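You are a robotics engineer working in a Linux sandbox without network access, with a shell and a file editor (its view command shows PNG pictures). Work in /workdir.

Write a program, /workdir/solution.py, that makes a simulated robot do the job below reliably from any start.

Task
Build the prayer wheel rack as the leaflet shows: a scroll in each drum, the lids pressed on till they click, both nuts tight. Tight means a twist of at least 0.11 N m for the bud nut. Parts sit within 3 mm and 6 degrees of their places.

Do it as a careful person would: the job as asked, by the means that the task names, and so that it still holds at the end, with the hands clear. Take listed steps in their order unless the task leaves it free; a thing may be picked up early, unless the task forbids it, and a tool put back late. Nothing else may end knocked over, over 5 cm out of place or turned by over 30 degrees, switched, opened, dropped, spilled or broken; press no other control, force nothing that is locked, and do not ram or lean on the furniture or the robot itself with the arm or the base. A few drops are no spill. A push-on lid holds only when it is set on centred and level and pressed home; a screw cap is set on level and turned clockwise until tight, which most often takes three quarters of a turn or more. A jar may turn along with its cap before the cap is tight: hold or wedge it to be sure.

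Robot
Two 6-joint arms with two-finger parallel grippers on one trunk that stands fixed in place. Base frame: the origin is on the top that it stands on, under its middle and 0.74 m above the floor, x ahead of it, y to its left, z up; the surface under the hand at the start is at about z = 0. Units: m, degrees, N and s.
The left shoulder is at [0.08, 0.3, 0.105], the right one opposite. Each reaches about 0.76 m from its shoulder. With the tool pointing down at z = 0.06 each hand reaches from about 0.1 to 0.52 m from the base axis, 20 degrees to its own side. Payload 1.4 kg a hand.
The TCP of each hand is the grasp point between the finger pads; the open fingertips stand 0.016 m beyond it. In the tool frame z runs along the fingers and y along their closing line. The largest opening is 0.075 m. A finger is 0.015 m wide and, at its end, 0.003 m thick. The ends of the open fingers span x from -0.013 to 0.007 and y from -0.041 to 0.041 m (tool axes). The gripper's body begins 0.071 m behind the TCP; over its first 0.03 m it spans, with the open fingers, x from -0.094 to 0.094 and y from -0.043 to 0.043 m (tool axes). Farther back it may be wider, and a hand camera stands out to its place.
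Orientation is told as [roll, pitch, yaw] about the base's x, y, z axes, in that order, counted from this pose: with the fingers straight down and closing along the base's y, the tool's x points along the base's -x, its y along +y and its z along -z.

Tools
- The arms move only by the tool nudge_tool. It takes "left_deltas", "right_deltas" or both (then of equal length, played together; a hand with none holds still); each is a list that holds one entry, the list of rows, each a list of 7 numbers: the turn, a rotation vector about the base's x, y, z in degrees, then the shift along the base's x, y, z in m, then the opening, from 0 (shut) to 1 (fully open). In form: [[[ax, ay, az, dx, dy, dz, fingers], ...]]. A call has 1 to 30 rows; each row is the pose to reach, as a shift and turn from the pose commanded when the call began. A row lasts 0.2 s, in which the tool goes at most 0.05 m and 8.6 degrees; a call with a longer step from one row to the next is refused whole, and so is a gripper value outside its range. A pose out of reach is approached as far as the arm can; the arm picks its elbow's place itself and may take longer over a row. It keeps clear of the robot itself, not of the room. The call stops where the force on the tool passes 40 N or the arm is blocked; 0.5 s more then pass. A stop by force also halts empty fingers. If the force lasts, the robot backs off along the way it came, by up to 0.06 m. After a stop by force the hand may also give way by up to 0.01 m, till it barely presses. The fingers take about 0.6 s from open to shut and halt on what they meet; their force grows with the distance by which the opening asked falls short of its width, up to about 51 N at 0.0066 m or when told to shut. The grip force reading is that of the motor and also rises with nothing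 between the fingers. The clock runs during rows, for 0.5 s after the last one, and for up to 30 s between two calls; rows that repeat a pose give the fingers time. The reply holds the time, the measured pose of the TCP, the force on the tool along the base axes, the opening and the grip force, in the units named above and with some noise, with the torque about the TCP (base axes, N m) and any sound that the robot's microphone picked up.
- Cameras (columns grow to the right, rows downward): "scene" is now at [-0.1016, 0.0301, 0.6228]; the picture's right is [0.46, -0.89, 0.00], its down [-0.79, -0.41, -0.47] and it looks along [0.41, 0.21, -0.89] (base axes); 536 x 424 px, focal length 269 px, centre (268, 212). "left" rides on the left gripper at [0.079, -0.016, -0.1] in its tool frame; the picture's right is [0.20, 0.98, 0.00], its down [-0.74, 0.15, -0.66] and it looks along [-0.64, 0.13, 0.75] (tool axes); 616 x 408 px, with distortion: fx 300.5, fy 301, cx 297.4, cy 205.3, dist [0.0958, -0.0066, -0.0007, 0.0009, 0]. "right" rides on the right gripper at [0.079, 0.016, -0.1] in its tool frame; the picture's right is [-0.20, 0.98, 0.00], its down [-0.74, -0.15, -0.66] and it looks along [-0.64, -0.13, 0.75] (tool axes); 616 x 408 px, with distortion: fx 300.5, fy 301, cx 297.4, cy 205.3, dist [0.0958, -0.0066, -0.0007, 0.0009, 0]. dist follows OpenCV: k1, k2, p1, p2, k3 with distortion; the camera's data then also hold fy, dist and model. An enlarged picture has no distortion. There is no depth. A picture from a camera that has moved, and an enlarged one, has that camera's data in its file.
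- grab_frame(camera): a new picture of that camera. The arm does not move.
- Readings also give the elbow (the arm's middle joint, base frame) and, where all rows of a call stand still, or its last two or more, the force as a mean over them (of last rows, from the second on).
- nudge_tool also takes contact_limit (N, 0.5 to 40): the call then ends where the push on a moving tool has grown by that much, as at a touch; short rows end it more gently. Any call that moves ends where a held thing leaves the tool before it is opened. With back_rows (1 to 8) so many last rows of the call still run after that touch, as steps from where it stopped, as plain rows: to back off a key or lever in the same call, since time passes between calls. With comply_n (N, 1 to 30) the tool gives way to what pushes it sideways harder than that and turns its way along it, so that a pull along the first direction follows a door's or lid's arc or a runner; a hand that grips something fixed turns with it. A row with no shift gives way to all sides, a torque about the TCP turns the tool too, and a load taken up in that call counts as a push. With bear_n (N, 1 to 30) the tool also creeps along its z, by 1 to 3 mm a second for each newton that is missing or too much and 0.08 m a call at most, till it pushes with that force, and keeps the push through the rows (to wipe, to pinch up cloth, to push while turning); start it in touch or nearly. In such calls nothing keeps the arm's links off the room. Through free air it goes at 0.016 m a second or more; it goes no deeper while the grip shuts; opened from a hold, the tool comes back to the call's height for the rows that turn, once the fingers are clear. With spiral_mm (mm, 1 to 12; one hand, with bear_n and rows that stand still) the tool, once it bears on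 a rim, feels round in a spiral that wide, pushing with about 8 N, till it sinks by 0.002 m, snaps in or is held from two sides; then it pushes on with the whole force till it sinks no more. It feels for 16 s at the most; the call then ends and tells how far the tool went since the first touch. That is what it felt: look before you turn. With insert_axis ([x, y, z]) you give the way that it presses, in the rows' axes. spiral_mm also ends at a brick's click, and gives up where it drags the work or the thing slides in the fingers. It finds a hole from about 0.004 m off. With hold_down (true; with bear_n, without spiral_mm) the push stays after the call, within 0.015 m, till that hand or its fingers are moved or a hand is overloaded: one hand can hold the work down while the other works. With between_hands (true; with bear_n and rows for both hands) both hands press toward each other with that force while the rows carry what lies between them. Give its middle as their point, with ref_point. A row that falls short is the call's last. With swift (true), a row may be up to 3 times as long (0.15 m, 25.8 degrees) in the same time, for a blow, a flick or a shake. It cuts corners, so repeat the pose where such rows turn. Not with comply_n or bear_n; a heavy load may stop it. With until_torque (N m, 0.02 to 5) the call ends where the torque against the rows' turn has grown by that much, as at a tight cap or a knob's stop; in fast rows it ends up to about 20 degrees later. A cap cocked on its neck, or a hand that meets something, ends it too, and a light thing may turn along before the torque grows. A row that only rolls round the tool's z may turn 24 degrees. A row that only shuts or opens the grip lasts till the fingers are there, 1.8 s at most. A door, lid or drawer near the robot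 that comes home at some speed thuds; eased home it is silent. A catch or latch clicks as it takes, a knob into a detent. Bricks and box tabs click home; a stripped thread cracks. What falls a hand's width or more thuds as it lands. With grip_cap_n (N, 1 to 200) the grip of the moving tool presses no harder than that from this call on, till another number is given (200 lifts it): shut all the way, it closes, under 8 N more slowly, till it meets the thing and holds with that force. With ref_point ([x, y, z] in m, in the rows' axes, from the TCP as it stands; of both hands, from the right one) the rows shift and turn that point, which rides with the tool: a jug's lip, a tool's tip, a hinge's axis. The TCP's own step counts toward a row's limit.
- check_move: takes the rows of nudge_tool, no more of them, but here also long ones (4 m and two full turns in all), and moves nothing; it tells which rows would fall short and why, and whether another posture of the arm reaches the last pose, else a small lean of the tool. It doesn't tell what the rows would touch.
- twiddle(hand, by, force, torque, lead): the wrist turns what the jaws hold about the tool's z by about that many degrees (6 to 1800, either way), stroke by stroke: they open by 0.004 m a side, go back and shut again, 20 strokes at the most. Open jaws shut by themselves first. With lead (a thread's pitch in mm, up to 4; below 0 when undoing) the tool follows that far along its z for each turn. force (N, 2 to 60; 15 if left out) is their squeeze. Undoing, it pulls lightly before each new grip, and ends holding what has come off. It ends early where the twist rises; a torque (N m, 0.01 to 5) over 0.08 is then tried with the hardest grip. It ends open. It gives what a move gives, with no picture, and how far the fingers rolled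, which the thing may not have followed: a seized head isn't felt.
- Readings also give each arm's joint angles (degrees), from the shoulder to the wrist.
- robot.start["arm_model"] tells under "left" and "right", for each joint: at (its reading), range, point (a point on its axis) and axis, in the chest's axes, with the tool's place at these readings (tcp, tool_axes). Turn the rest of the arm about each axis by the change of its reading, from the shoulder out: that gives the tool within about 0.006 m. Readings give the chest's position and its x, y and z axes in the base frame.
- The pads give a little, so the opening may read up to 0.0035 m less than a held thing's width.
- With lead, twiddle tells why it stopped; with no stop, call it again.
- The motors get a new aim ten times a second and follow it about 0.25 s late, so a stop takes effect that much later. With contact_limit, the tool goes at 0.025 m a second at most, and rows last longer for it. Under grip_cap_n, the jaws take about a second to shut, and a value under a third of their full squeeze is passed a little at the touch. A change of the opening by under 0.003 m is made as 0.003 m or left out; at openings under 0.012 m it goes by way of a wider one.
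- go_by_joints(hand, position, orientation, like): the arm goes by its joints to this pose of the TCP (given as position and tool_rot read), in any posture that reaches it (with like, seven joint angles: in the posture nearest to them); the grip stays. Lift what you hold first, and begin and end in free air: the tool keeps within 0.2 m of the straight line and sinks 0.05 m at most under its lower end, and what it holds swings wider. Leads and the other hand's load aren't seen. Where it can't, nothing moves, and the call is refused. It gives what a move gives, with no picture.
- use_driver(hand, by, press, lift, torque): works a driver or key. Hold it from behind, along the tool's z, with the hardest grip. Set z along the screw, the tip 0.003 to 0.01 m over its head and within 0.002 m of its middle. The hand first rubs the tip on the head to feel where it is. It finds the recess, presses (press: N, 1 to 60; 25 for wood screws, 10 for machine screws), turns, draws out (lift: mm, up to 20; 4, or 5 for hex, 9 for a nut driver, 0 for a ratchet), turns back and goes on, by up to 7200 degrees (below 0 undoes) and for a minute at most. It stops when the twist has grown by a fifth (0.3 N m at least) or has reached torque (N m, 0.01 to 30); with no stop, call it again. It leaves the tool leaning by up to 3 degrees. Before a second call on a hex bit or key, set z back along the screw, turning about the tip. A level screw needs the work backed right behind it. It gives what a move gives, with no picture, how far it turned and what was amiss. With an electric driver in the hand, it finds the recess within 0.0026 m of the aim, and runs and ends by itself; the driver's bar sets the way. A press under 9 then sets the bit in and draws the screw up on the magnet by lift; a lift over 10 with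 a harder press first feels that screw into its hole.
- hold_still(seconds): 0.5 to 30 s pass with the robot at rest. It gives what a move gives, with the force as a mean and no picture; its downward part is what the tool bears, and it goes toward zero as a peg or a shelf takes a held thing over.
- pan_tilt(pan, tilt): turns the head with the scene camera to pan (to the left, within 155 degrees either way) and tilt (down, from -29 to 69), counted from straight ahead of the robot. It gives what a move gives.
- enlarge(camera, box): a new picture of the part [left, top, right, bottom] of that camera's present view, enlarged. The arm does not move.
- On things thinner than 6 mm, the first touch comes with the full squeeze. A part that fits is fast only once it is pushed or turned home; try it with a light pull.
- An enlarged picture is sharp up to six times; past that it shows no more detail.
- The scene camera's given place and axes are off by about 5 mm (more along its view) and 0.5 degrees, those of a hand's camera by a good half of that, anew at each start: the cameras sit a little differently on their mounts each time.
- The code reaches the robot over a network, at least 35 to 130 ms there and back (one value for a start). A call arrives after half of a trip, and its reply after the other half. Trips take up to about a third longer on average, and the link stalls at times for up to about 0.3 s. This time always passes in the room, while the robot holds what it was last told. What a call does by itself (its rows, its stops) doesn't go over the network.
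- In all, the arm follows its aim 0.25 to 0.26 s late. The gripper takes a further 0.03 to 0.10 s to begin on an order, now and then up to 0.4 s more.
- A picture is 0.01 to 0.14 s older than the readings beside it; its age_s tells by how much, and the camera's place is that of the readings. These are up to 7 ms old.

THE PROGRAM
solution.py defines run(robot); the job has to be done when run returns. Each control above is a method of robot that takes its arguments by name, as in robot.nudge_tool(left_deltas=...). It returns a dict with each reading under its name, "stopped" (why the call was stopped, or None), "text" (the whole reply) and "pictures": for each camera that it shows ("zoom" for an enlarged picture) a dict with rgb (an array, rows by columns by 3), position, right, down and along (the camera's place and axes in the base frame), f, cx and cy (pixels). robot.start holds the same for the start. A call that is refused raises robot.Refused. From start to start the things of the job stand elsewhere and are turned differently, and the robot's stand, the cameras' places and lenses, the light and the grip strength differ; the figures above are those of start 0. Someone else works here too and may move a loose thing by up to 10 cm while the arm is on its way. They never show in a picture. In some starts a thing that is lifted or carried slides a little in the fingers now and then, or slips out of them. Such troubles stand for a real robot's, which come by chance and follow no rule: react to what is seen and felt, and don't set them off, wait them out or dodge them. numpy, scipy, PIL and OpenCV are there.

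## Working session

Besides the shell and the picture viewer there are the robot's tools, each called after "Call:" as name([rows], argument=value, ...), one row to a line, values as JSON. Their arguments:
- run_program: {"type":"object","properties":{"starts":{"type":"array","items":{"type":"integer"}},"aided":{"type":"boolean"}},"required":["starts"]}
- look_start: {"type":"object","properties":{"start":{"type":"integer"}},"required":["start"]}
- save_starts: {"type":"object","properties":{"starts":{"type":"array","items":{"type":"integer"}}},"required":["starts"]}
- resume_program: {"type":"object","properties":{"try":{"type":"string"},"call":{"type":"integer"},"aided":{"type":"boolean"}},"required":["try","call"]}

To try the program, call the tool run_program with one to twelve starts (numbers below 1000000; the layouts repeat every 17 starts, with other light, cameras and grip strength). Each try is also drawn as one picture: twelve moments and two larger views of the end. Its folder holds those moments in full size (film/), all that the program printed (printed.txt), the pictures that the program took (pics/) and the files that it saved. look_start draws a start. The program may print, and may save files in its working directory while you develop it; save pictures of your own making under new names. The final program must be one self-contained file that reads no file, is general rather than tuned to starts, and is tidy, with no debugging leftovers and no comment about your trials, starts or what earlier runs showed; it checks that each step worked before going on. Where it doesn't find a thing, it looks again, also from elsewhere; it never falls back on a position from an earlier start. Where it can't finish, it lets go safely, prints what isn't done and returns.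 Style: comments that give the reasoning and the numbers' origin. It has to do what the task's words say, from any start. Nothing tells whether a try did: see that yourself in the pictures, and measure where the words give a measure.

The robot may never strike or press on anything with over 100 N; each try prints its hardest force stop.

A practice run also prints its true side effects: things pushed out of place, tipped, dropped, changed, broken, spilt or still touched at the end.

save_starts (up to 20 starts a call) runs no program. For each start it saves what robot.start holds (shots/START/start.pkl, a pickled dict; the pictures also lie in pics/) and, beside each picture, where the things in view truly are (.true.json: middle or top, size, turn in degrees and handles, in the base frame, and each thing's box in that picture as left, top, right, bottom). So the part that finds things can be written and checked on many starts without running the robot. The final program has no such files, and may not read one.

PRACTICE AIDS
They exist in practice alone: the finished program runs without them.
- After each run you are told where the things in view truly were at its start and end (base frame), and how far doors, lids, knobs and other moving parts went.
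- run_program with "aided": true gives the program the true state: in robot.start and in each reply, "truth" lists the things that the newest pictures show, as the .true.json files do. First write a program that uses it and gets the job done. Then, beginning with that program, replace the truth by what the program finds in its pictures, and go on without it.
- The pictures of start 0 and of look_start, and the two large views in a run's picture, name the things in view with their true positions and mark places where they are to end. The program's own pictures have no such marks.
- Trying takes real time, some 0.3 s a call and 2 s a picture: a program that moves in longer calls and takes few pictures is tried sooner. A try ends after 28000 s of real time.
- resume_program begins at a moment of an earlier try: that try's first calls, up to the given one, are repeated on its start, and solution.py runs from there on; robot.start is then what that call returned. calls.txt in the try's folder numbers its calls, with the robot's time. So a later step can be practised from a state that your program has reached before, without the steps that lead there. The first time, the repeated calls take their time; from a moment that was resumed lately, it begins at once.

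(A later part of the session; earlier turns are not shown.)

```bash
cd /workdir; cat src/g_skills.py src/h_job.py
```

```text
# ---------------------------------------------------------------------------------------------
# Handling. Every move near a part ends with a picture and is corrected from it.
# ---------------------------------------------------------------------------------------------

def examine(rig, view, thing, *doubts):
    """Find a thing in a view. A small part's distance shows only in its size, so it is enlarged."""
    if not rig.observe(view, thing, *doubts):
        return False
    if thing.name in ROUND:
        middle = apply(thing.pose(), thing.kind.height / 2 * UP)
        rig.observe(rig.closer(view, middle, 0.042 if thing.name == "drum" else 0.03), thing)
    return True


def look(rig, arm, thing=None):
    """Find the arm's load, and a thing on the table, in one picture of the hand's camera."""
    view = rig.picture(arm)
    if arm.load and not examine(rig, view, arm.load, *IN_HAND):
        raise Setback(f"the {arm.load.name} isn't seen in the fingers")
    if thing and not examine(rig, view, thing, *ON_TABLE):
        raise Setback(f"the {thing.name} isn't seen where it was")
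    return view


def align(rig, arm, thing, goal, point, degrees, mm):
    """Look and correct till the tool is at goal() within these limits, judged at one of its points."""
    for attempt in range(6):
        look(rig, arm, thing)
        off = norm(miss(arm.pose(), goal(), point) / np.sqrt(np.diag(spread(degrees, mm))))
        log("align", thing.name, attempt, "off %.2f" % off, miss(arm.pose(), goal(), point) * np.r_[[57.3] * 3, [1000] * 3])  #DEV
        if off < 1 + 0.2 * attempt:
            return
        arm.settle(goal())
    raise Setback(f"the {arm.hand} hand doesn't come to rest at the {thing.name}")


def check_grip(arm, kind):
    """The pads give by up to 3.5 mm; outside of that the fingers hold something else, or nothing."""
    if not -4.5 * MM < arm.width - kind.width < 2 * MM:
        raise Setback(f"the fingers read {arm.width / MM:.1f} mm on a {kind.name}")


def reach_for(rig, arm, part, goal):
    """Bring the open fingers round a part; goal(height) is the tool's pose that far above the hold."""
    kind, planned = part.kind, part.pose()
    arm.opening = open_width(kind) / OPEN
    travel(rig, arm, arm.posture(lifted(arm, goal(), 0.06)))
    look(rig, arm, part)
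    if norm((part.pose() - planned)[:3, 3]) > 0.015:
        raise Setback(f"the {kind.name} isn't where the grasp was planned")
    above = kind.height - kind.low + 0.008  # the fingertips just clear the part's top
    arm.line(goal(above))
    align(rig, arm, part, lambda: goal(above), kind.pad, 3, (4, 4, 5))
    arm.line(goal(), 0.008)
    align(rig, arm, part, goal, kind.pad, 2, (2.2, 2.2, 2))


def take(rig, arm, part, hold, facing):
    kind = part.kind
    reach_for(rig, arm, part, lambda height=0.0: shift(z=height) @ part.pose() @ facing @ hold)
    # The pads centre the part and square it to themselves; its other offsets stay as they were.
    offset = gap(inv(hold), inv(arm.pose()) @ part.pose() @ facing) * [0, 1, 0, 1, 0, 1]
    arm.set_fingers(0, kind.grip)
    log("grip", kind.name, arm.width)  #DEV
    check_grip(arm, kind)
    part.put(arm, inv(hold) @ step(offset), spread((0.7, 2, 0.5), (1.2, 0.5, 1.2)))
    arm.load = part
    arm.line(lifted(arm, arm.pose(), 0.06), 0.015)
    check_grip(arm, kind)
    look(rig, arm)
    log("held", kind.name, gap(inv(hold), part.local()) * np.r_[[57.3] * 3, [1000] * 3])  #DEV


def let_go(arm, carrier, pose, cov):
    """Open a little and note where the load now is."""
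    part, arm.load = arm.load, None
    arm.set_fingers(part.kind.width + 0.007)
    part.put(carrier, pose, cov)


def set_down(rig, arm, spots):
    """Stand the load on the handiest of these free spots of the table."""
    part = arm.load
    poses = np.reshape([spot @ headings(part.kind) for spot in spots], (-1, 4, 4))
    costs = table_costs(rig, arm, part.kind, shift(z=2 * MM) @ poses @ inv(part.local()))
    if not np.isfinite(costs).any():
        raise Setback(f"the {part.name} can't be set down as it is held")

    def goal(height):
        return shift(z=height) @ poses[costs.argmin()] @ inv(part.local())

    travel(rig, arm, arm.posture(lifted(arm, goal(0), 0.06)))
    check_grip(arm, part.kind)
    view = look(rig, arm)
    for landmark in rig.loose() + [rig.stand]:  # they tell how high the hand truly is here
        if rig.in_sight(view, landmark):
            rig.observe(view, landmark)
    arm.line(goal(0.012))
    arm.line(goal(-3 * MM), 0.005, learn=0)
    pose = part.pose()
    let_go(arm, None, shift(*pose[:2, 3]) @ turn(2, heading(pose[:3, 0])), on_table(2, 1))
    arm.line(lifted(arm, arm.pose(), 0.06), 0.015, learn=0)
    look(rig, arm, part)


def gauge(rig, arm, place, facing):
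    """Stand the held nut on the rail for a moment. That tells its distance from the camera, which
    pictures alone give only to some 3 mm: too little to tell the stud's top from its thread."""
    nut = arm.load

    def spot():  # midway between the stud and the next hole
        return seat_of(rig, nut.kind, 0.8 * place) @ facing

    arm.line(shift(z=0.008) @ spot() @ inv(nut.local()))
    look(rig, arm, rig.stand)
    arm.line(shift(z=-0.005) @ spot() @ inv(nut.local()), 0.004, learn=0)
    look(rig, arm, rig.stand)
    log("gauge", gap(spot(), nut.pose()) * np.r_[[57.3] * 3, [1000] * 3]); truth_error(rig, arm, nut)  #DEV
    if abs(gap(spot(), nut.pose())[5]) > 4.5 * MM:
        raise Setback("the nut didn't come to stand on the rail")
    rig.belief.impose(lambda: inv(spot()) @ nut.pose(), np.r_[rig.stand.slots(), nut.slots()], np.eye(4),
                      spread((1, 1, 90), (100, 100, 0.2)))
    log("gauged", gap(spot(), nut.pose()) * np.r_[[57.3] * 3, [1000] * 3], rig.belief.x[nut.bias]); truth_error(rig, arm, nut)  #DEV
    arm.line(shift(z=0.018) @ arm.pose(), learn=0)


def thread(rig, arm, place, facing):
    """Bring the load's hole over the tip of its spindle or stud, and a little way down on it."""
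    part, kind = arm.load, arm.load.kind
    rise = kind.tip - kind.seat

    def goal(height, offset=np.eye(4)):
        return shift(z=height) @ seat_of(rig, kind, place) @ facing @ offset @ inv(part.local())

    planned = rig.stand.pose()
    travel(rig, arm, arm.posture(lifted(arm, goal(rise + 0.008), 0.016)))
    check_grip(arm, kind)
    look(rig, arm, rig.stand)
    if norm((rig.stand.pose() - planned)[:3, 3]) > 0.015:
        raise Setback("the stand isn't where the way was planned")
    if kind.name == "nut":
        gauge(rig, arm, place, facing)
    push, enough = (6 * MM, NUT_ENTERS / 2 * MM) if kind.name == "nut" else (9 * MM, 3.5 * MM)
    # A hole catches the pointed tip within 2.4 mm or more. The camera looks along the part's x and
    # is least sure of that, so after a miss the aim is shifted that way first.
    for x, y in ((0, 0), (2, 0), (-2, 0), (0, 2), (0, -2)):
        offset = shift(x * MM, y * MM)
        arm.settle(goal(rise + 0.005, offset))
        align(rig, arm, rig.stand, lambda: goal(rise + 0.005, offset), part.local()[:3, 3],
              (1.5, 1.5, 0.4) if kind.name == "rail" else (1.5, 1.5, 10), (0.9, 0.9, 3))
        truth_error(rig, arm, part); checkpoint(rig, "hover " + kind.name)  #DEV
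        arm.line(goal(rise - push, offset), 0.004, learn=0)
        check_grip(arm, kind)
        rig.belief.loosen(rig.stand.slot, on_table(0.5, 0.2))
        look(rig, arm, rig.stand)
        error = gap(seat_of(rig, kind, place) @ shift(z=rise) @ facing, part.pose())
        log("threaded", kind.name, x, y, error * np.r_[[57.3] * 3, [1000] * 3]); truth_error(rig, arm, part)  #DEV
        if norm(error[3:5]) < 3 * MM and error[5] < -enough:
            return
        arm.line(goal(rise + 0.008, offset), learn=0)
        look(rig, arm, rig.stand)
    raise Setback(f"the {kind.name} didn't go onto the tip")


def height_left(rig, part, place):
    """How far above its seat a part is."""
    return (part.pose() - seat_of(rig, part.kind, place))[2, 3]


def put_on(rig, arm, places):
    """Put the load on the handiest of these places of the stand, and see that it lies there."""
    part, kind = arm.load, arm.load.kind
    poses = np.array([seat_of(rig, kind, place) @ headings(kind) for place in places]) @ inv(part.local())
    costs, drops = seat_costs(rig, arm, kind, poses)
    if not np.isfinite(costs.min()):
        raise Setback(f"the {kind.name} can't be put on as it is held")
    i, j = np.unravel_index(costs.argmin(), costs.shape)
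    place, facing, drop = places[i], headings(kind)[j], drops[i, j]
    log("put_on", kind.name, place, "facing", j, "drop", drop, "cost %.2f" % costs.min())  #DEV
    thread(rig, arm, place, facing)
    rig.heard = ""
    # From here on the spindle guides the part, and knows better than the camera where it belongs.
    rest = kind.tip - NUT_ENTERS * MM if kind.name == "nut" else kind.seat
    arm.line(shift(z=drop + rest - kind.seat - height_left(rig, part, place)) @ arm.pose(), 0.01, learn=0)
    checkpoint(rig, "lowered " + kind.name)  #DEV
    if kind.name == "lid":
        press_home(rig, arm)
    let_go(arm, rig.stand, shift(place * MM, 0, rest) @ facing, spread((0.5, 0.5, 0.1), (0.4, 0.4, 1)))
    part.place = place
    rig.belief.loosen(rig.stand.slot, on_table(0.7, 0.3))
    view = rig.picture(arm)
    rig.observe(view, rig.stand)
    seen = examine(rig, view, part, 0.0, spread((2, 2, 0.1), (1, 1, 10)))
    log("SEATED", kind.name, place, seen, part.local()[:3, 3] / MM); truth_error(rig, arm, part)  #DEV
    if kind.name != "nut":
        rig.finish(part)
    arm.line(lifted(arm, arm.pose(), max(kind.tip - kind.seat - drop, kind.height) - kind.low + 0.025), 0.015, learn=0)


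def press_home(rig, arm):
    """Press the lid down, harder and harder, till it clicks. Lids take 5 to 25 N."""
    rest, knob = arm.command, apply(arm.load.local(), 0.02 * UP)
    for force in (8, 14, 20, 26, 32):
        if not clicked(rig):
            reply = arm.send([rest + arm.bearing(knob, force)] * 3)
            log("press", force, reply[arm.hand + "_ft_force"], rig.heard)  #DEV
    arm.send([rest] * 2)
    if not clicked(rig):
        raise Setback("the lid didn't click")


def clicked(rig):
    return "snap" in rig.heard or "click" in rig.heard


def tighten(rig, nut):
    """Screw a nut down stroke by stroke, turning the tilted hand about the stud, till it is tight."""
    arm, hold, arc = choose_stroke(rig, nut)
    kind = nut.kind

    def goal(height=0.0, yaw=arc[0]):
        return shift(z=height) @ nut.pose() @ turn(2, yaw) @ hold

    park(rig, next(other for other in rig.arms if other is not arm))
    reach_for(rig, arm, nut, goal)
    for stroke in range(12):
        checkpoint(rig, "stroke")  #DEV
        arm.set_fingers(0, 14)
        check_grip(arm, kind)
        start = heading((inv(nut.pose()) @ arm.pose() @ inv(hold))[:3, 0])  #DEV
        reply = arm.follow(arm.posture(goal(-3 * MM, arc)), learn=0, until_torque=0.16)
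        yaw = heading((inv(nut.pose()) @ arm.pose() @ inv(hold))[:3, 0])
        log("stroke", stroke, "from %.1f to %.1f" % (start, yaw), reply["stopped"], reply[arm.hand + "_torque"], reply[arm.hand + "_ft_force"], arm.width); truth_error(rig, arm, nut, True)  #DEV
        arm.set_fingers(kind.width + 0.014)
        arm.regain_track()
        if reply["stopped"]:
            break
        look(rig, arm, rig.stand)
        rig.belief.loosen(nut.slot, spread(0.1, (0.1, 0.1, 1)))
        arm.follow(arm.posture(goal(0, arc[::-1])))
        look(rig, arm, rig.stand)
        align(rig, arm, nut, goal, kind.pad, 2, (1.5, 1.5, 2))
    rig.finish(nut)
    arm.line(lifted(arm, arm.pose(), 0.05), 0.015, learn=0)


# ---------------------------------------------------------------------------------------------
# The job
# ---------------------------------------------------------------------------------------------

PATIENCE = 3  # setbacks in a row after which the job is given up


def glance(rig, arm, posture):
    travel(rig, arm, posture)
    view = rig.picture(arm)
    for thing in [rig.stand] + rig.loose():
        if rig.in_sight(view, thing) and norm((thing.pose() - view.camera())[:3, 3]) < 0.6:
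            rig.observe(view, thing)
    rig.scan(view)
    rig.note_table(view)


def explore(rig, names):
    """As long as parts are missing, look with the hands' cameras where the table wasn't seen."""
    # Most of what looks like clutter is clutter, but a part may stand hidden behind it.
    worth = (from_bases(GRID) < 0.78) * (from_bases(GRID) > 0.07) * (GRID[..., 0] > 0.03) * (0.15 + (rig.clutter > 0))
    for thing in rig.things:
        worth[thing.shapes[0].distance(apply(inv(thing.pose()), GRID)) < 0.015] = 0
    for _ in range(8):
        if not any(map(rig.missing, names)):
            return
        unseen = cv2.GaussianBlur(worth * ~rig.searched, (0, 0), 3)
        point = GRID[np.unravel_index(unseen.argmax(), unseen.shape)]
        worth[norm(GRID - point, axis=-1) < 0.09] = 0
        log("explore", point, unseen.max(), [n for n in names if rig.missing(n)])  #DEV
        for arm in rig.arms[::1 if point[1] > 0 else -1]:
            Q = outlooks(rig, arm, point, (0.28, 0.36, 0.46, 0.58), 0.04)
            if len(Q) and not arm.load:
                cameras = forward(arm.hand, Q)[:, :3, 3] - point  # the steeper the view, the less is hidden
                glance(rig, arm, Q[np.argmax(unit(cameras)[:, 2] - 0.3 * posture_cost(Q))])
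                park(rig, arm)
                break


def prepare(rig):
    """Draw the arms in, find the things, and learn each arm's errors by looking at the stand."""
    for arm in rig.arms:
        rig.observe_fingers(rig.picture(arm))
        start = arm.pose()
        arm.swing([arm.posture(lifted(arm, shift(*-0.08 * (start[:3, 3] - base_of(arm.hand))) @ start, 0.05)),
                   tucked(arm, arm.q[0]), tucked(arm, 60 * SIDE[arm.hand])])
    rig.survey()
    if not rig.stand:
        raise Setback("the stand wasn't found")
    for arm in rig.arms:
        visited = []
        for margin in (0.07, 0.05, 0.04):
            Q = outlooks(rig, arm, apply(rig.stand.pose(), 0.05 * UP), (0.26, 0.33, 0.42, 0.52), margin)
            novelty = np.min([norm(Q - q, axis=1) for q in visited], 0) if visited else -norm(Q - tucked(arm, 0), axis=1)
            visited.append(Q[np.argmax(np.minimum(novelty, 70) - 0.1 * norm(Q - arm.q, axis=1))])
            travel(rig, arm, visited[-1])
            view = rig.picture(arm)
            rig.observe(view, rig.stand)
            report(rig, arm)  #DEV
        if any(map(rig.missing, KINDS)):  # with the arm over here, what it hid comes into view
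            view = rig.overview(60 * SIDE[arm.hand])
            rig.scan(view)
            rig.note_table(view)
        park(rig, arm)
    explore(rig, KINDS)


def advance(rig, kind, setbacks):
    """Do the next thing that brings a part of this kind nearer to being fast in its place."""
    places = rig.open_places(kind.name)
    holder = next((arm for arm in rig.arms if arm.load), None)
    unfinished = rig.seated(kind.name)
    if holder and setbacks % 2:
        put_on(rig, holder, places)
    elif holder:  # a second try didn't help, so the part is taken anew
        set_down(rig, holder, free_spots(rig, holder.load))
    elif unfinished and kind.name == "nut":
        tighten(rig, unfinished[0])
    elif not unfinished and not rig.loose(kind.name):
        raise Setback(f"no {kind.name} is to be found")
    else:
        part, place, arm, hold, facing, spot = choose(rig, unfinished or rig.loose(kind.name), places)
        park(rig, next(other for other in rig.arms if other is not arm))
        take(rig, arm, part, hold, facing)
        if spot is None:
            put_on(rig, arm, [place])
        else:
            set_down(rig, arm, [spot])


def back_off(rig, arm):
    """Lift a hand clear of whatever it was at, empty unless it still has its load."""
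    if arm.load:
        try:
            check_grip(arm, arm.load.kind)
            look(rig, arm)
        except Setback:
            rig.things.remove(arm.load)
            arm.load = None
    if not arm.load and arm.opening == 0:
        arm.set_fingers(arm.width + 0.012)
    low = carried(arm.pose(), hand_balls(arm.hand, arm.width))[:, 2].min()
    low = min(low, arm.load.pose()[2, 3]) if arm.load else low
    if low < 0.15:
        arm.line(lifted(arm, arm.pose(), 0.16 - low), 0.015, learn=0)
    park(rig, arm)


def recover(rig, kind):
    """Clear the hands out of the way and look at everything again."""
    for arm in rig.arms:
        back_off(rig, arm)
    rig.searched[:] = False
    rig.survey()
    explore(rig, [kind.name])


def build(rig):
    for kind in KINDS.values():
        setbacks, troubled = 0, False
        while rig.open_places(kind.name):
            left = len(rig.open_places(kind.name))
            try:
                if troubled:
                    recover(rig, kind)
                checkpoint(rig, kind.name)  #DEV
                advance(rig, kind, setbacks)
                setbacks, troubled = setbacks * (len(rig.open_places(kind.name)) == left), False
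            except Setback as trouble:
                log("SETBACK", trouble)  #DEV
                setbacks, troubled = setbacks + 1, True
                if setbacks > PATIENCE:
                    raise


def run(robot):
    rig = Rig(robot)
    prepare(rig)
    report(rig)  #DEV
    build(rig)
    for arm in rig.arms:
        park(rig, arm)
```

```bash
cd /workdir; cat src/d_arm.py; cat dev/hooks.py dev/x_res.py dev/x_nut.py res sg lg
```

```text
# ---------------------------------------------------------------------------------------------
# What is known only roughly: joint zeros, camera mounts and the things' poses share one Kalman
# filter, so that every picture improves both the things' places and the arm that took it.
# ---------------------------------------------------------------------------------------------

class Setback(Exception):
    """A step didn't work out; the job looks again and tries anew."""


class Belief:
    def __init__(self):
        self.x, self.P = np.zeros(0), np.zeros((0, 0))

    def add(self, cov):
        slot = len(self.x) + np.arange(len(cov))
        self.x, self.P = np.pad(self.x, (0, len(cov))), np.pad(self.P, (0, len(cov)))
        self.loosen(slot, cov)
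        return slot

    def loosen(self, slot, cov, keep=1.0):
        """Keep that share of what is known about these numbers, and add new doubt."""
        keep = keep * np.ones(len(slot))
        self.x[slot] *= keep
        self.P[slot] *= keep[:, None]
        self.P[:, slot] *= keep
        self.P[np.ix_(slot, slot)] += cov

    def predict(self, pose, slots):
        """For a function that gives a pose: its value, its slope and its covariance."""
        T, J, tiny = pose(), np.zeros((6, len(self.x))), 1e-5
        for i in np.unique(slots):
            self.x[i] += tiny
            J[:, i] = gap(T, pose()) / tiny
            self.x[i] -= tiny
        return T, J, J @ self.P @ J.T + spread(0.03, 0.1)

    def learn(self, pose, J, before, T, after):
        """Take in that this pose, expected with covariance before, is T with covariance after."""
        gain = self.P @ J.T @ inv(before)
        for _ in range(3):  # repeated, since the first errors are too large for one linear step
            self.x += gain @ gap(pose(), T)
        self.P -= gain @ (before - after) @ gain.T
        self.P = (self.P + self.P.T) / 2

    def impose(self, pose, slots, T, cov):
        """Take in that a pose is T, to within the covariance cov."""
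        prior, J, before = self.predict(pose, slots)
        after = inv(inv(before) + inv(cov))
        self.learn(pose, J, before, prior @ step(after @ inv(cov) @ gap(prior, T)), after)


def on_table(mm, degrees=0.1):
    """Covariance of something that stands flat, its place and heading known that well."""
    return spread((0.1, 0.1, degrees), (mm, mm, 0.15))


class Thing:
    """A rigid thing whose pose is given in that of its carrier: the table, the stand or an arm."""

    def __init__(self, belief, name, pose, cov):
        self.belief, self.name, self.shapes = belief, name, SHAPES[name]
        self.kind, self.size = KINDS.get(name), 0.16 if name in ("stand", "rail") else 0.045
        self.carrier, self.anchor, self.slot = None, pose, belief.add(cov)
        self.place = None  # where on the stand it sits
        # Highlights lead a fit astray alike in every picture: in tilt (rad) and in distance (as a
        # share of it), and most of all on the small, faceted nut.
        shine = {"nut": 1, "stand": 0.01, "rail": 0.01}.get(name, 0.25)
        self.bias = belief.add(np.diag([0.035, 0.035, 0.015]) ** 2 * shine ** 2)

    def local(self):
        return self.anchor @ step(self.belief.x[self.slot])

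    def pose(self):
        return self.carrier.pose() @ self.local() if self.carrier else self.local()

    def seen(self, camera):
        """Its pose before a camera as a fit would find it."""
        middle, (roll, pitch, far) = shift(z=self.kind.height / 2 if self.kind else 0), self.belief.x[self.bias]
        T = inv(camera) @ self.pose() @ middle @ step([roll, pitch, 0, 0, 0, 0])
        return shift(*far * T[:3, 3]) @ T @ inv(middle)

    def slots(self):
        return np.r_[self.slot, self.carrier.slots()] if self.carrier else self.slot

    def put(self, carrier, local, cov):
        self.carrier, self.anchor = carrier, local
        self.belief.loosen(self.slot, cov, keep=0)


# Friction lets each joint trail its command by LAG degrees, and by LOADED more for each metre of
# lever that the arm's weight has on it (both measured by reversing). The joints' stiffness, in
# N m per radian, comes from the force readings with the fingers on the table.
LAG, LOADED = np.array([0.4, 0.2, 0.2, 0.85, 0.8, 0.85]), np.array([0, 3.6, 3.6, 2.2, 1.5, 0])
STIFFNESS = np.array([80, 80, 80, 10, 10, 10])
# What an arm's readings leave out, as standard deviations (from pictures of a known thing in many
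# postures). Fixed: the joints' zeros (degrees), their sag (degrees per metre of lever) and a shift
# of the tool (m). Changing as the arm moves: the joints' play (degrees) and a further drift (m).
ZERO, SAG, OFFSET = np.array([1.5, 2.5, 3, 4, 3, 3]), np.full(4, 4.0), np.full(3, 0.03)
PLAY, DRIFT = np.array([0.22, 0.12, 0.12, 0.2, 0.25, 0.3]), np.full(3, 0.002)


class Arm:
    """One arm. Postures q are motor readings; poses are where the tool is believed to be truly."""

    def __init__(self, rig, hand):
        self.rig, self.belief, self.hand = rig, rig.belief, hand
        # The fingertips are read to some millimetres in front of the arm, whatever the joints' errors.
        front = inverse(hand, shift(0.35, 0.3 * SIDE[hand], 0.1) @ DOWN)
        cov = np.diag(np.r_[ZERO, SAG, OFFSET, PLAY, DRIFT] ** 2)
        H = jacobian(hand, front)[3:] @ np.radians(self.effects(front))
        self.unknown = cov - cov @ H.T @ inv(H @ cov @ H.T + np.eye(3) * 0.007 ** 2) @ H @ cov
        self.slot = self.belief.add(self.unknown)
        self.mount = self.belief.add(spread(0.35, (2.5, 2.5, 4)))
        self.q, self.load, self.opening, self.lag = None, None, 1.0, np.zeros((2, 6))
        self.take(rig.robot.start)
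        self.command, self.told, self.adrift = self.q.copy(), self.reading, False
        self.lens = inv(self.reading) @ View(rig.robot.start["pictures"][hand]).told

    def take(self, reply):
        """Take over the readings of a reply."""
        j, side = reply[self.hand + "_joint angles"], SIDE[self.hand]
        q = np.array([-side * j[0], j[1], j[3], j[4], side * (j[5] - 90), side * j[6]])
        self.reading = shift(*reply[self.hand + "_position"])
        self.reading[:3, :3] = Rotation.from_euler(
            "xyz", reply[self.hand + "_tool_rot"], degrees=True).as_matrix() @ DOWN[:3, :3]
        if self.q is not None and np.abs(q - self.q).max() > 0.15:
            moved = np.abs(q - self.q)
            keep = np.exp(-np.r_[moved / 10, np.full(3, (norm(moved) / 50) ** 1.5)])
            fresh = np.r_[PLAY, DRIFT] ** 2 * (1 - keep ** 2) + np.r_[np.minimum(moved, 0.6 * PLAY), 0, 0, 0] ** 2
            self.belief.loosen(self.slot[-9:], np.diag(fresh), keep)
        self.q, self.here, self.width = q, self.effects(q), reply[self.hand + "_gripper_width"]

    def levers(self, q):
        """For each joint, the lever that the weight of the arm beyond it has on it."""
        points = [T[..., :3, 3] for T in links(self.hand, q)]
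        axes = jacobian(self.hand, q)[..., :3, :]
        levers = [(np.cross(UP, np.mean(points[i + 1:], 0) - points[i]) * axes[..., i + 1]).sum(-1) for i in range(4)]
        return np.stack([0 * levers[0], *levers, 0 * levers[0]], -1)

    def leads(self, q):
        """By how much a command has to lead each joint to turn it down (first row) or up."""
        levers = self.levers(q)
        half = LAG + LOADED * np.abs(levers)
        return np.array([-half, half]) - 0.2 * LOADED * levers + self.lag

    def effects(self, q):
        """How many degrees each joint truly differs from its reading, per unit of each unknown."""
        J = jacobian(self.hand, q)
        Jt, sags = np.swapaxes(J, -1, -2), self.levers(q)[..., None, 1:5]
        shifts = np.degrees(np.linalg.solve(Jt @ J + np.eye(6) * 0.03 ** 2, Jt[..., 3:]))
        own = np.broadcast_to(np.eye(6), J.shape)
        return np.concatenate([own, own[..., 1:5] * sags, shifts, own, shifts], -1)

    def true(self, q):
        return q + self.effects(q) @ self.belief.x[self.slot]

    def pose(self):
        return forward(self.hand, self.q + self.here @ self.belief.x[self.slot])

    def slots(self):
        return self.slot

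    def balls(self):
        return np.vstack([link_balls(self.hand, self.true(self.q)),
                          carried(self.pose(), hand_balls(self.hand, self.width))])

    def posture(self, T):
        """The readings at which the tool truly is at T (or at each of an array of poses)."""
        wanted = inverse(self.hand, T)
        fine = np.isfinite(wanted).all(-1)
        q = wanted[fine]
        for _ in range(5 if len(q) else 0):
            q = q + wanted[fine] - self.true(q)
        wanted[fine] = q
        return wanted

    def rows(self, commands):
        poses = forward(self.hand, commands)
        turns = Rotation.from_matrix(poses[:, :3, :3] @ self.told[:3, :3].T).as_rotvec(degrees=True)
        return [np.c_[turns, poses[:, :3, 3] - self.told[:3, 3], np.full(len(poses), self.opening)].tolist()]

    def spaced(self, postures, stride=0.047, degrees=8.2, start=None):
        """The postures, with as many between them as keep each row within these steps."""
        out = [self.command if start is None else start]
        for q in postures:
            for count in itertools.count(1):
                way = np.linspace(out[-1], q, count + 1)
                T = forward(self.hand, way)
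                turned = Rotation.from_matrix(T[1:, :3, :3] @ T[:-1, :3, :3].transpose(0, 2, 1)).magnitude()
                if norm(np.diff(T[:, :3, 3], axis=0), axis=1).max() <= stride and turned.max() <= np.radians(degrees):
                    break
            out += list(way[1:])
        return np.array(out[1:])

    def send(self, commands, **options):
        """Give joint commands as rows. Raises a Setback where the robot ends the call early."""
        commands = self.spaced(np.clip(commands, LIMITS[0] + 0.3, LIMITS[1] - 0.3))
        for part in np.array_split(commands, (len(commands) + 29) // 30):
            reply = self.rig.call("nudge_tool", **{self.hand + "_deltas": self.rows(part)}, **options)
            self.command, self.told = part[-1], forward(self.hand, part[-1])
            DEV.cmds.append((DEV.calls, self.hand, self.q, self.command))  #DEV
            if reply["stopped"]:
                self.lose_track()
                if "until_torque" in options:
                    break
                raise Setback(f"the {self.hand} arm stopped: {reply['stopped']}")
        return reply

    def lose_track(self):
        """Rows count from the last command, and a call that ends early leaves that near the tool."""
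        self.command, self.told, self.adrift = self.q.copy(), self.reading, True

    def regain_track(self):
        """A move by joints goes to an absolute pose, so that the command is known again."""
        if self.adrift:
            T = forward(self.hand, self.q)
            angles = Rotation.from_matrix((T @ DOWN)[:3, :3]).as_euler("xyz", degrees=True)
            self.command, self.told, self.adrift = self.q.copy(), T, False
            self.rig.call("go_by_joints", hand=self.hand, position=T[:3, 3].tolist(), orientation=angles.tolist())
            log("regained", self.hand, self.command - self.q)  #DEV

    def follow(self, path, learn=0.35, **options):
        """Pass through postures. Each joint's command leads by its friction lag, so that it arrives.
        The lags are corrected by the share learn of what is left; that is for free air only."""
        path = np.vstack([self.q, path])
        if not np.isfinite(path).all():
            raise Setback("a pose is out of reach")
        lead, commands, way, true = self.command - self.q, [], np.zeros(6), self.true(path)
        for i in range(1, len(path)):
            ahead = true[i:] - true[i - 1]
            far = np.abs(ahead) > 0.12  # a joint with less to go is better left where it sticks
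            first = np.sign(ahead[far.argmax(0), range(6)]) * far.any(0)
            way = np.where(first != 0, first, way)
            lead = np.where(way == 0, lead, np.where(way > 0, *self.leads(path[i])[::-1]))
            commands.append(path[i] + lead - np.where(way != 0, 0, true[i] - true[0]))
        reply = self.send(commands + commands[-1:], **options)
        left = path[-1] - self.q
        log("follow", self.hand, "miss", -left, "mm", (forward(self.hand, self.q) - forward(self.hand, path[-1]))[:3, 3] / MM, "way", way)  #DEV
        if learn and not self.adrift:
            error = gap(forward(self.hand, self.q), forward(self.hand, path[-1]))
            if norm(error[:3]) > np.radians(4) or norm(error[3:]) > 0.02:
                self.lose_track()
                raise Setback(f"the {self.hand} arm fell short")
            for j in np.flatnonzero((true[-1] - true[max(len(true) - 3, 0)]) * way > 0.45):
                side = int(way[j] > 0)
                self.lag[side, j] = np.clip(self.lag[side, j] + learn * np.clip(left[j], -1, 1), -0.8, 0.8)
        return reply

    def line(self, goal, stride=0.012, **options):
        """Take the tool straight to a pose, by that far a row."""
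        start = self.pose()
        d = gap(start, goal)
        count = int(max(norm(d[3:]) / stride, norm(d[:3]) / (3 * stride))) + 1
        return self.follow(self.posture(np.array([start @ step(d * t) for t in np.linspace(0, 1, count + 1)[1:]])),
                           **options)

    def swing(self, postures):
        """Go through postures by the joints, easing off at the end so as not to overshoot."""
        path = self.spaced(postures, 0.04, 7.5, self.q)
        last = np.vstack([self.q, path])[-2]
        self.follow(np.vstack([path[:-1], last + 0.6 * (path[-1] - last), path[-1]]))

    def settle(self, goal):
        """Arrive at a pose to about 0.5 mm. Small steps are lost in the friction, so the tool backs
        off upward and comes in with every joint turning, each the way it goes on as the tool sinks."""
        q, above = self.posture(np.array([goal, shift(z=5 * MM) @ goal]))
        side = np.where(np.abs(above - q) > 0.05, np.sign(above - q), np.where(self.command > self.q, -1, 1))
        back = side * np.maximum(np.abs(above - q), 0.6)
        self.follow([q + back, q + back, q + back / 2, q], learn=0.6)

    def bearing(self, point, force):
        """What has to be added to a command for a point of the tool to bear down with that force."""
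        lever = self.pose()[:3, :3] @ point
        wrench = -force * np.r_[np.cross(lever, UP), UP]
        return np.degrees(wrench @ jacobian(self.hand, self.true(self.q)) / STIFFNESS)

    def set_fingers(self, width, force=None):
        """Open to a width, or with a width of 0 grip with that force."""
        self.opening = min(width / OPEN, 1.0)
        self.send([self.command], **({"grip_cap_n": force} if force else {}))
import pickle as _pk, os as _os, time as _time
np.set_printoptions(linewidth=250,precision=3,suppress=True)
class DEV: keep=True; f=None; calls=0; clock=0; truth=[]; n=0; pic=0; t0=_time.time(); quiet=False; rig=None; ft=[]; cmds=[]
def log(*a):
    if DEV.quiet: return
    if DEV.f is None: DEV.f=open('log.txt','w')
    print('%4d %6.1f'%(DEV.calls,DEV.clock),*[np.array2string(x,precision=4 if np.abs(x).max()<1 and x.shape==(3,) else 2,separator=' ',max_line_width=300) if isinstance(x,np.ndarray) and x.size else x for x in a],file=DEV.f,flush=True)
def count_call(name,reply):
    DEV.calls+=1; DEV.clock=reply.get('clock',DEV.clock)
    if reply.get('truth'): DEV.truth=reply['truth']
    t=reply['text']
    if name=='nudge_tool' and DEV.rig:
        for a in DEV.rig.arms: DEV.ft.append((DEV.calls,a.hand,reply[a.hand+'_joint angles'],reply.get(a.hand+'_mean force'),reply[a.hand+'_ft_force'],reply[a.hand+'_torque'],a.load is not None))
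    if reply.get('stopped') or name not in('nudge_tool','grab_frame','enlarge','pan_tilt') or 'sound' in t.lower() or 'hear' in t.lower() or 'microphone' in t.lower(): log('TEXT',name,' | '.join(l for l in t.split('\n') if not l.startswith(('left_','right_','chest','clock','head pan')))[:700])
NAMES={'stand':'wheel stand','bush':'bearing bush','drum':'wheel drum','scroll':'paper scroll','lid':'drum lid','rail':'top rail','nut':'bud nut'}
def report(rig,arm=None):
    x=rig.belief.x
    if arm: s=x[arm.slot]; log("calib",arm.hand,"zero",s[:6],"sag",s[6:10],"offset",s[10:13]*1000,"play",s[13:19],"drift",s[19:]*1000); return
    for t in rig.things: log('thing',t.name,t.pose()[:3,3],round(float(heading(t.pose()[:3,0])),1),type(t.carrier).__name__)
    im=np.dstack([rig.bare*120,rig.bare*120,rig.covered*120+(rig.clutter<0)*130]).astype(np.uint8)
    for t in rig.things: cv2.circle(im,tuple(int(v) for v in (t.pose()[1::-1,3]-GRID[0,0,1::-1])/CELL),2,(0,255,0),-1)
    cv2.imwrite('map.png',cv2.resize(im[::-1,::-1],None,fx=3,fy=3,interpolation=0))
def shape_name(s): return ([k for k in SHAPES if SHAPES[k][0] is s[0]]+[None])[0]
def show_fit(view,shapes,prior,T,others,cov,after,share,count,good):
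    name=shape_name(shapes) or 'fingers'; d=gap(prior,T)
    log('fit',name,view.arm.hand if view.arm else 'scene','OK' if good else 'BAD','share %.2f n %d maha %.1f'%(share,count,d@inv(cov)@d),'d',d*np.r_[[57.3]*3,[1000]*3],'sd',np.sqrt(np.diag(after))[3:]*1000,'f %d swell %.2f'%(view.f[0],fit.last['swell']))
    if name=='fingers' and good or DEV.quiet: return
    if not hasattr(view,'im'): view.im=cv2.resize(cv2.cvtColor(view.picture['rgb'],cv2.COLOR_RGB2BGR),None,fx=1.5,fy=1.5,interpolation=cv2.INTER_CUBIC); view.no=DEV.calls; cv2.putText(view.im,str(view.no),(5,20),0,0.7,(255,255,0),2)
    P,M,C=outline(shapes,T,others); uv,n,g,ok=in_pixels(view,T,P,M)
    for p in uv[ok]: cv2.circle(view.im,tuple(int(x) for x in np.round(((p+.5)*1.5-.5)*8)),6,(0,255,0) if good else (255,0,255),-1,cv2.LINE_AA,3)
    _os.makedirs('fits',exist_ok=True); cv2.imwrite('fits/%04d.jpg'%view.no,view.im)
    if view.arm:
        DEV.n+=1; pic=dict(view.picture); pic['rgb']=cv2.imencode('.png',pic['rgb'])[1] if not good or DEV.keep else None
        if pic['rgb'] is not None: pic['done']=list(DEV.rig.done) if DEV.rig else []; _pk.dump((pic,name,prior,T,cov,[(p,shape_name(s) or view.arm.width) for p,s in others],share,good),open('fits/%04d_%s_%d.pkl'%(view.no,name,DEV.n),'wb'))

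def dump_rig(rig):
    th=rig.things; ref=lambda c: None if c is None else ('arm',rig.arms.index(c)) if isinstance(c,Arm) else ('thing',th.index(c))
    skip=('rig','belief','robot','arms','things','stand','shapes','kind','carrier','load')
    own=lambda o:{k:v for k,v in vars(o).items() if k not in skip}
    return dict(calls=DEV.calls,rig=own(rig),belief=vars(rig.belief),stand=ref(rig.stand),arms=[(own(a),ref(a.load)) for a in rig.arms],things=[(own(t),ref(t.carrier)) for t in th])
def load_rig(robot,d):
    rig=Rig.__new__(Rig); rig.heard=''; rig.done=[]; vars(rig).update(d['rig']); rig.robot=robot; rig.belief=Belief(); vars(rig.belief).update(d['belief'])
    rig.arms=[Arm.__new__(Arm) for _ in d['arms']]; rig.things=[Thing.__new__(Thing) for _ in d['things']]
    get=lambda r: None if r is None else (rig.arms if r[0]=='arm' else rig.things)[r[1]]
    for a,(v,l) in zip(rig.arms,d['arms']): vars(a).update(v); a.rig=rig; a.belief=rig.belief; a.load=get(l)
    for t,(v,c) in zip(rig.things,d['things']): vars(t).update(v); t.belief=rig.belief; t.shapes=SHAPES[t.name]; t.kind=KINDS.get(t.name); t.carrier=get(c); t.bias=t.bias if hasattr(t,'bias') else rig.belief.add(np.diag([0.035,0.035,0.015])**2*({'nut':1}.get(t.name,0.01))**2)
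    rig.stand=get(d['stand']); [rig.finish(t) for t in list(rig.things) if getattr(t,'fast',0)]; rig.stand.shapes=assembly(rig.done); DEV.calls=d['calls']; DEV.rig=rig; return rig
def checkpoint(rig,tag):
    DEV.rig=rig
    if DEV.quiet: return
    _os.makedirs('ck',exist_ok=True); import gzip
    with gzip.open('ck/%d.pkl.gz'%DEV.calls,'wb',compresslevel=1) as f: _pk.dump(dump_rig(rig),f)
    log('CHECKPOINT',tag,'real %.0f'%(_time.time()-DEV.t0)); _pk.dump((DEV.ft,DEV.cmds),open('ft.pkl','wb'))
def resume(robot,path):
    import gzip
    return load_rig(robot,_pk.load(gzip.open('/workdir/runs/'+path)))
def truth_error(rig,arm,part,more=False):
    T=[t for t in DEV.truth if t['name']==NAMES[part.name]]; S=[t for t in DEV.truth if t['name']=='wheel stand']
    if not T or not S: return
    c=apply(part.pose(),part.kind.height/2*UP); t=min(T,key=lambda t:norm(t['centre']-c))
    e=(c-apply(rig.stand.pose(),0.06585*UP))-(np.array(t['centre'])-S[0]['centre'])
    cam=(arm.pose()@arm.lens)[:3,3]; v=unit(c-cam); l=unit(np.cross(UP,v)); u=np.cross(v,l)
    log('ERR',part.name,'view %.1f lat %.1f up %.1f dist %.0f | z %.1f'%(e@v/MM,e@l/MM,e@u/MM,norm(c-cam)/MM,e[2]/MM),'true',np.array(t['centre'])/MM,{k:v for k,v in t.items() if k not in('name','centre','size','box')} if more else '','stand',S[0]['centre'],S[0].get('yaw',''))
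def run(robot):
    rig=resume(robot,'RUN/ck/CALL.pkl.gz')
    build(rig)
    for arm in rig.arms: park(rig,arm)
def run(robot):
    rig=resume(robot,'RUN/ck/CALL.pkl.gz')
    nut=rig.seated('nut')[0]; arm,hold,arc=choose_stroke(rig,nut)
    def goal(height=0.0,yaw=arc[0]): return shift(z=height)@nut.pose()@turn(2,yaw)@hold
    def tell(tag,reply):
        F=np.array(reply[arm.hand+'_ft_force']); M=np.array(reply[arm.hand+'_torque']); r=(arm.pose()-nut.pose())[:3,3]
        t=[t for t in DEV.truth if t['name']=='bud nut' and t['centre'][2]>0.1]; s=[t for t in DEV.truth if t['name']=='wheel stand']
        yaw=heading((inv(nut.pose())@arm.pose()@inv(hold))[:3,0])
        log('X',tag,'yaw %.1f twist %.3f'%(yaw,(M+np.cross(r,F))[2]),M,F,arm.width,t and (t[0]['yaw'],t[0]['foot_top_z']),s and (s[0]['yaw'],s[0]['centre'][:2]),rig.heard,'real %.0f'%(_time.time()-DEV.t0))
        return t[0]['yaw'] if t else 0
    fine=np.linspace(arc[0],arc[-1],17)
    last=None
    for k in range(14):
        arm.set_fingers(0,8)
        y=tell('stroke',arm.follow(arm.posture(goal(-2*MM,fine)),learn=0))
        arm.set_fingers(nut.kind.width+0.012)
        if last is not None and (last-y)%360<30: break
        last=y
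        r=arm.follow(arm.posture(goal(0,fine[::-1]))); tell('back',r)
        t0=_time.time(); look(rig,arm,rig.stand); log('look took',_time.time()-t0)
        rig.belief.loosen(nut.slot,spread(0.1,(0.1,0.1,0.5))); examine(rig,rig.picture(arm),nut); log('X height',nut.local()[2,3])
    for grip in (8,14,22,35,50):
        arm.follow(arm.posture(goal(0,np.linspace(arc[-1],arc[10]+6,8))))
        look(rig,arm,rig.stand)
        r=arm.follow(arm.posture(goal(0,np.linspace(arc[10]+6,arc[10],3)))); tell('free',r)
        checkpoint(rig,'grip')
        arm.set_fingers(0,grip)
        for a in np.arange(2,42,3):
            tell('grip %d'%grip,arm.follow(arm.posture(goal(-2*MM,np.array([arc[10]-a]))),learn=0))
        arm.set_fingers(nut.kind.width+0.012)
        arm.follow(arm.posture(goal(0,np.linspace(arc[10]-42,arc[-1],3))))
#!/bin/bash
sed "s/RUN/$1/; s/CALL/$2/" /workdir/dev/${3:-x_res.py} > /workdir/dev/x_tmp.py; cd /workdir; python build.py x_tmp.py
#!/bin/bash
# sg RUN [from] [to] [extra include]
awk -v a=${2:-0} -v b=${3:-99999} '$1>=a && $1<=b' /workdir/runs/$1*/log.txt | grep -E "SETBACK|ERR|threaded|SEATED|TEXT|stroke|STROKE|explore|BAD|PLAN|put_on|CRASH${4:+|$4}" | sed 's/  */ /g; s/\[ /[/g; s/ stand \[.*//' | cut -c1-${W:-150}
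#!/bin/bash
# lg RUN [from] [to] [extra exclude]
awk -v a=${2:-0} -v b=${3:-99999} '$1>=a && $1<=b' /workdir/runs/$1*/log.txt | grep -v "like\|fit fingers\|scene OK\|found\| thing \|travel\|calib${4:+\|$4}" | sed 's/  */ /g; s/\[ /[/g' | cut -c1-${W:-170}
```

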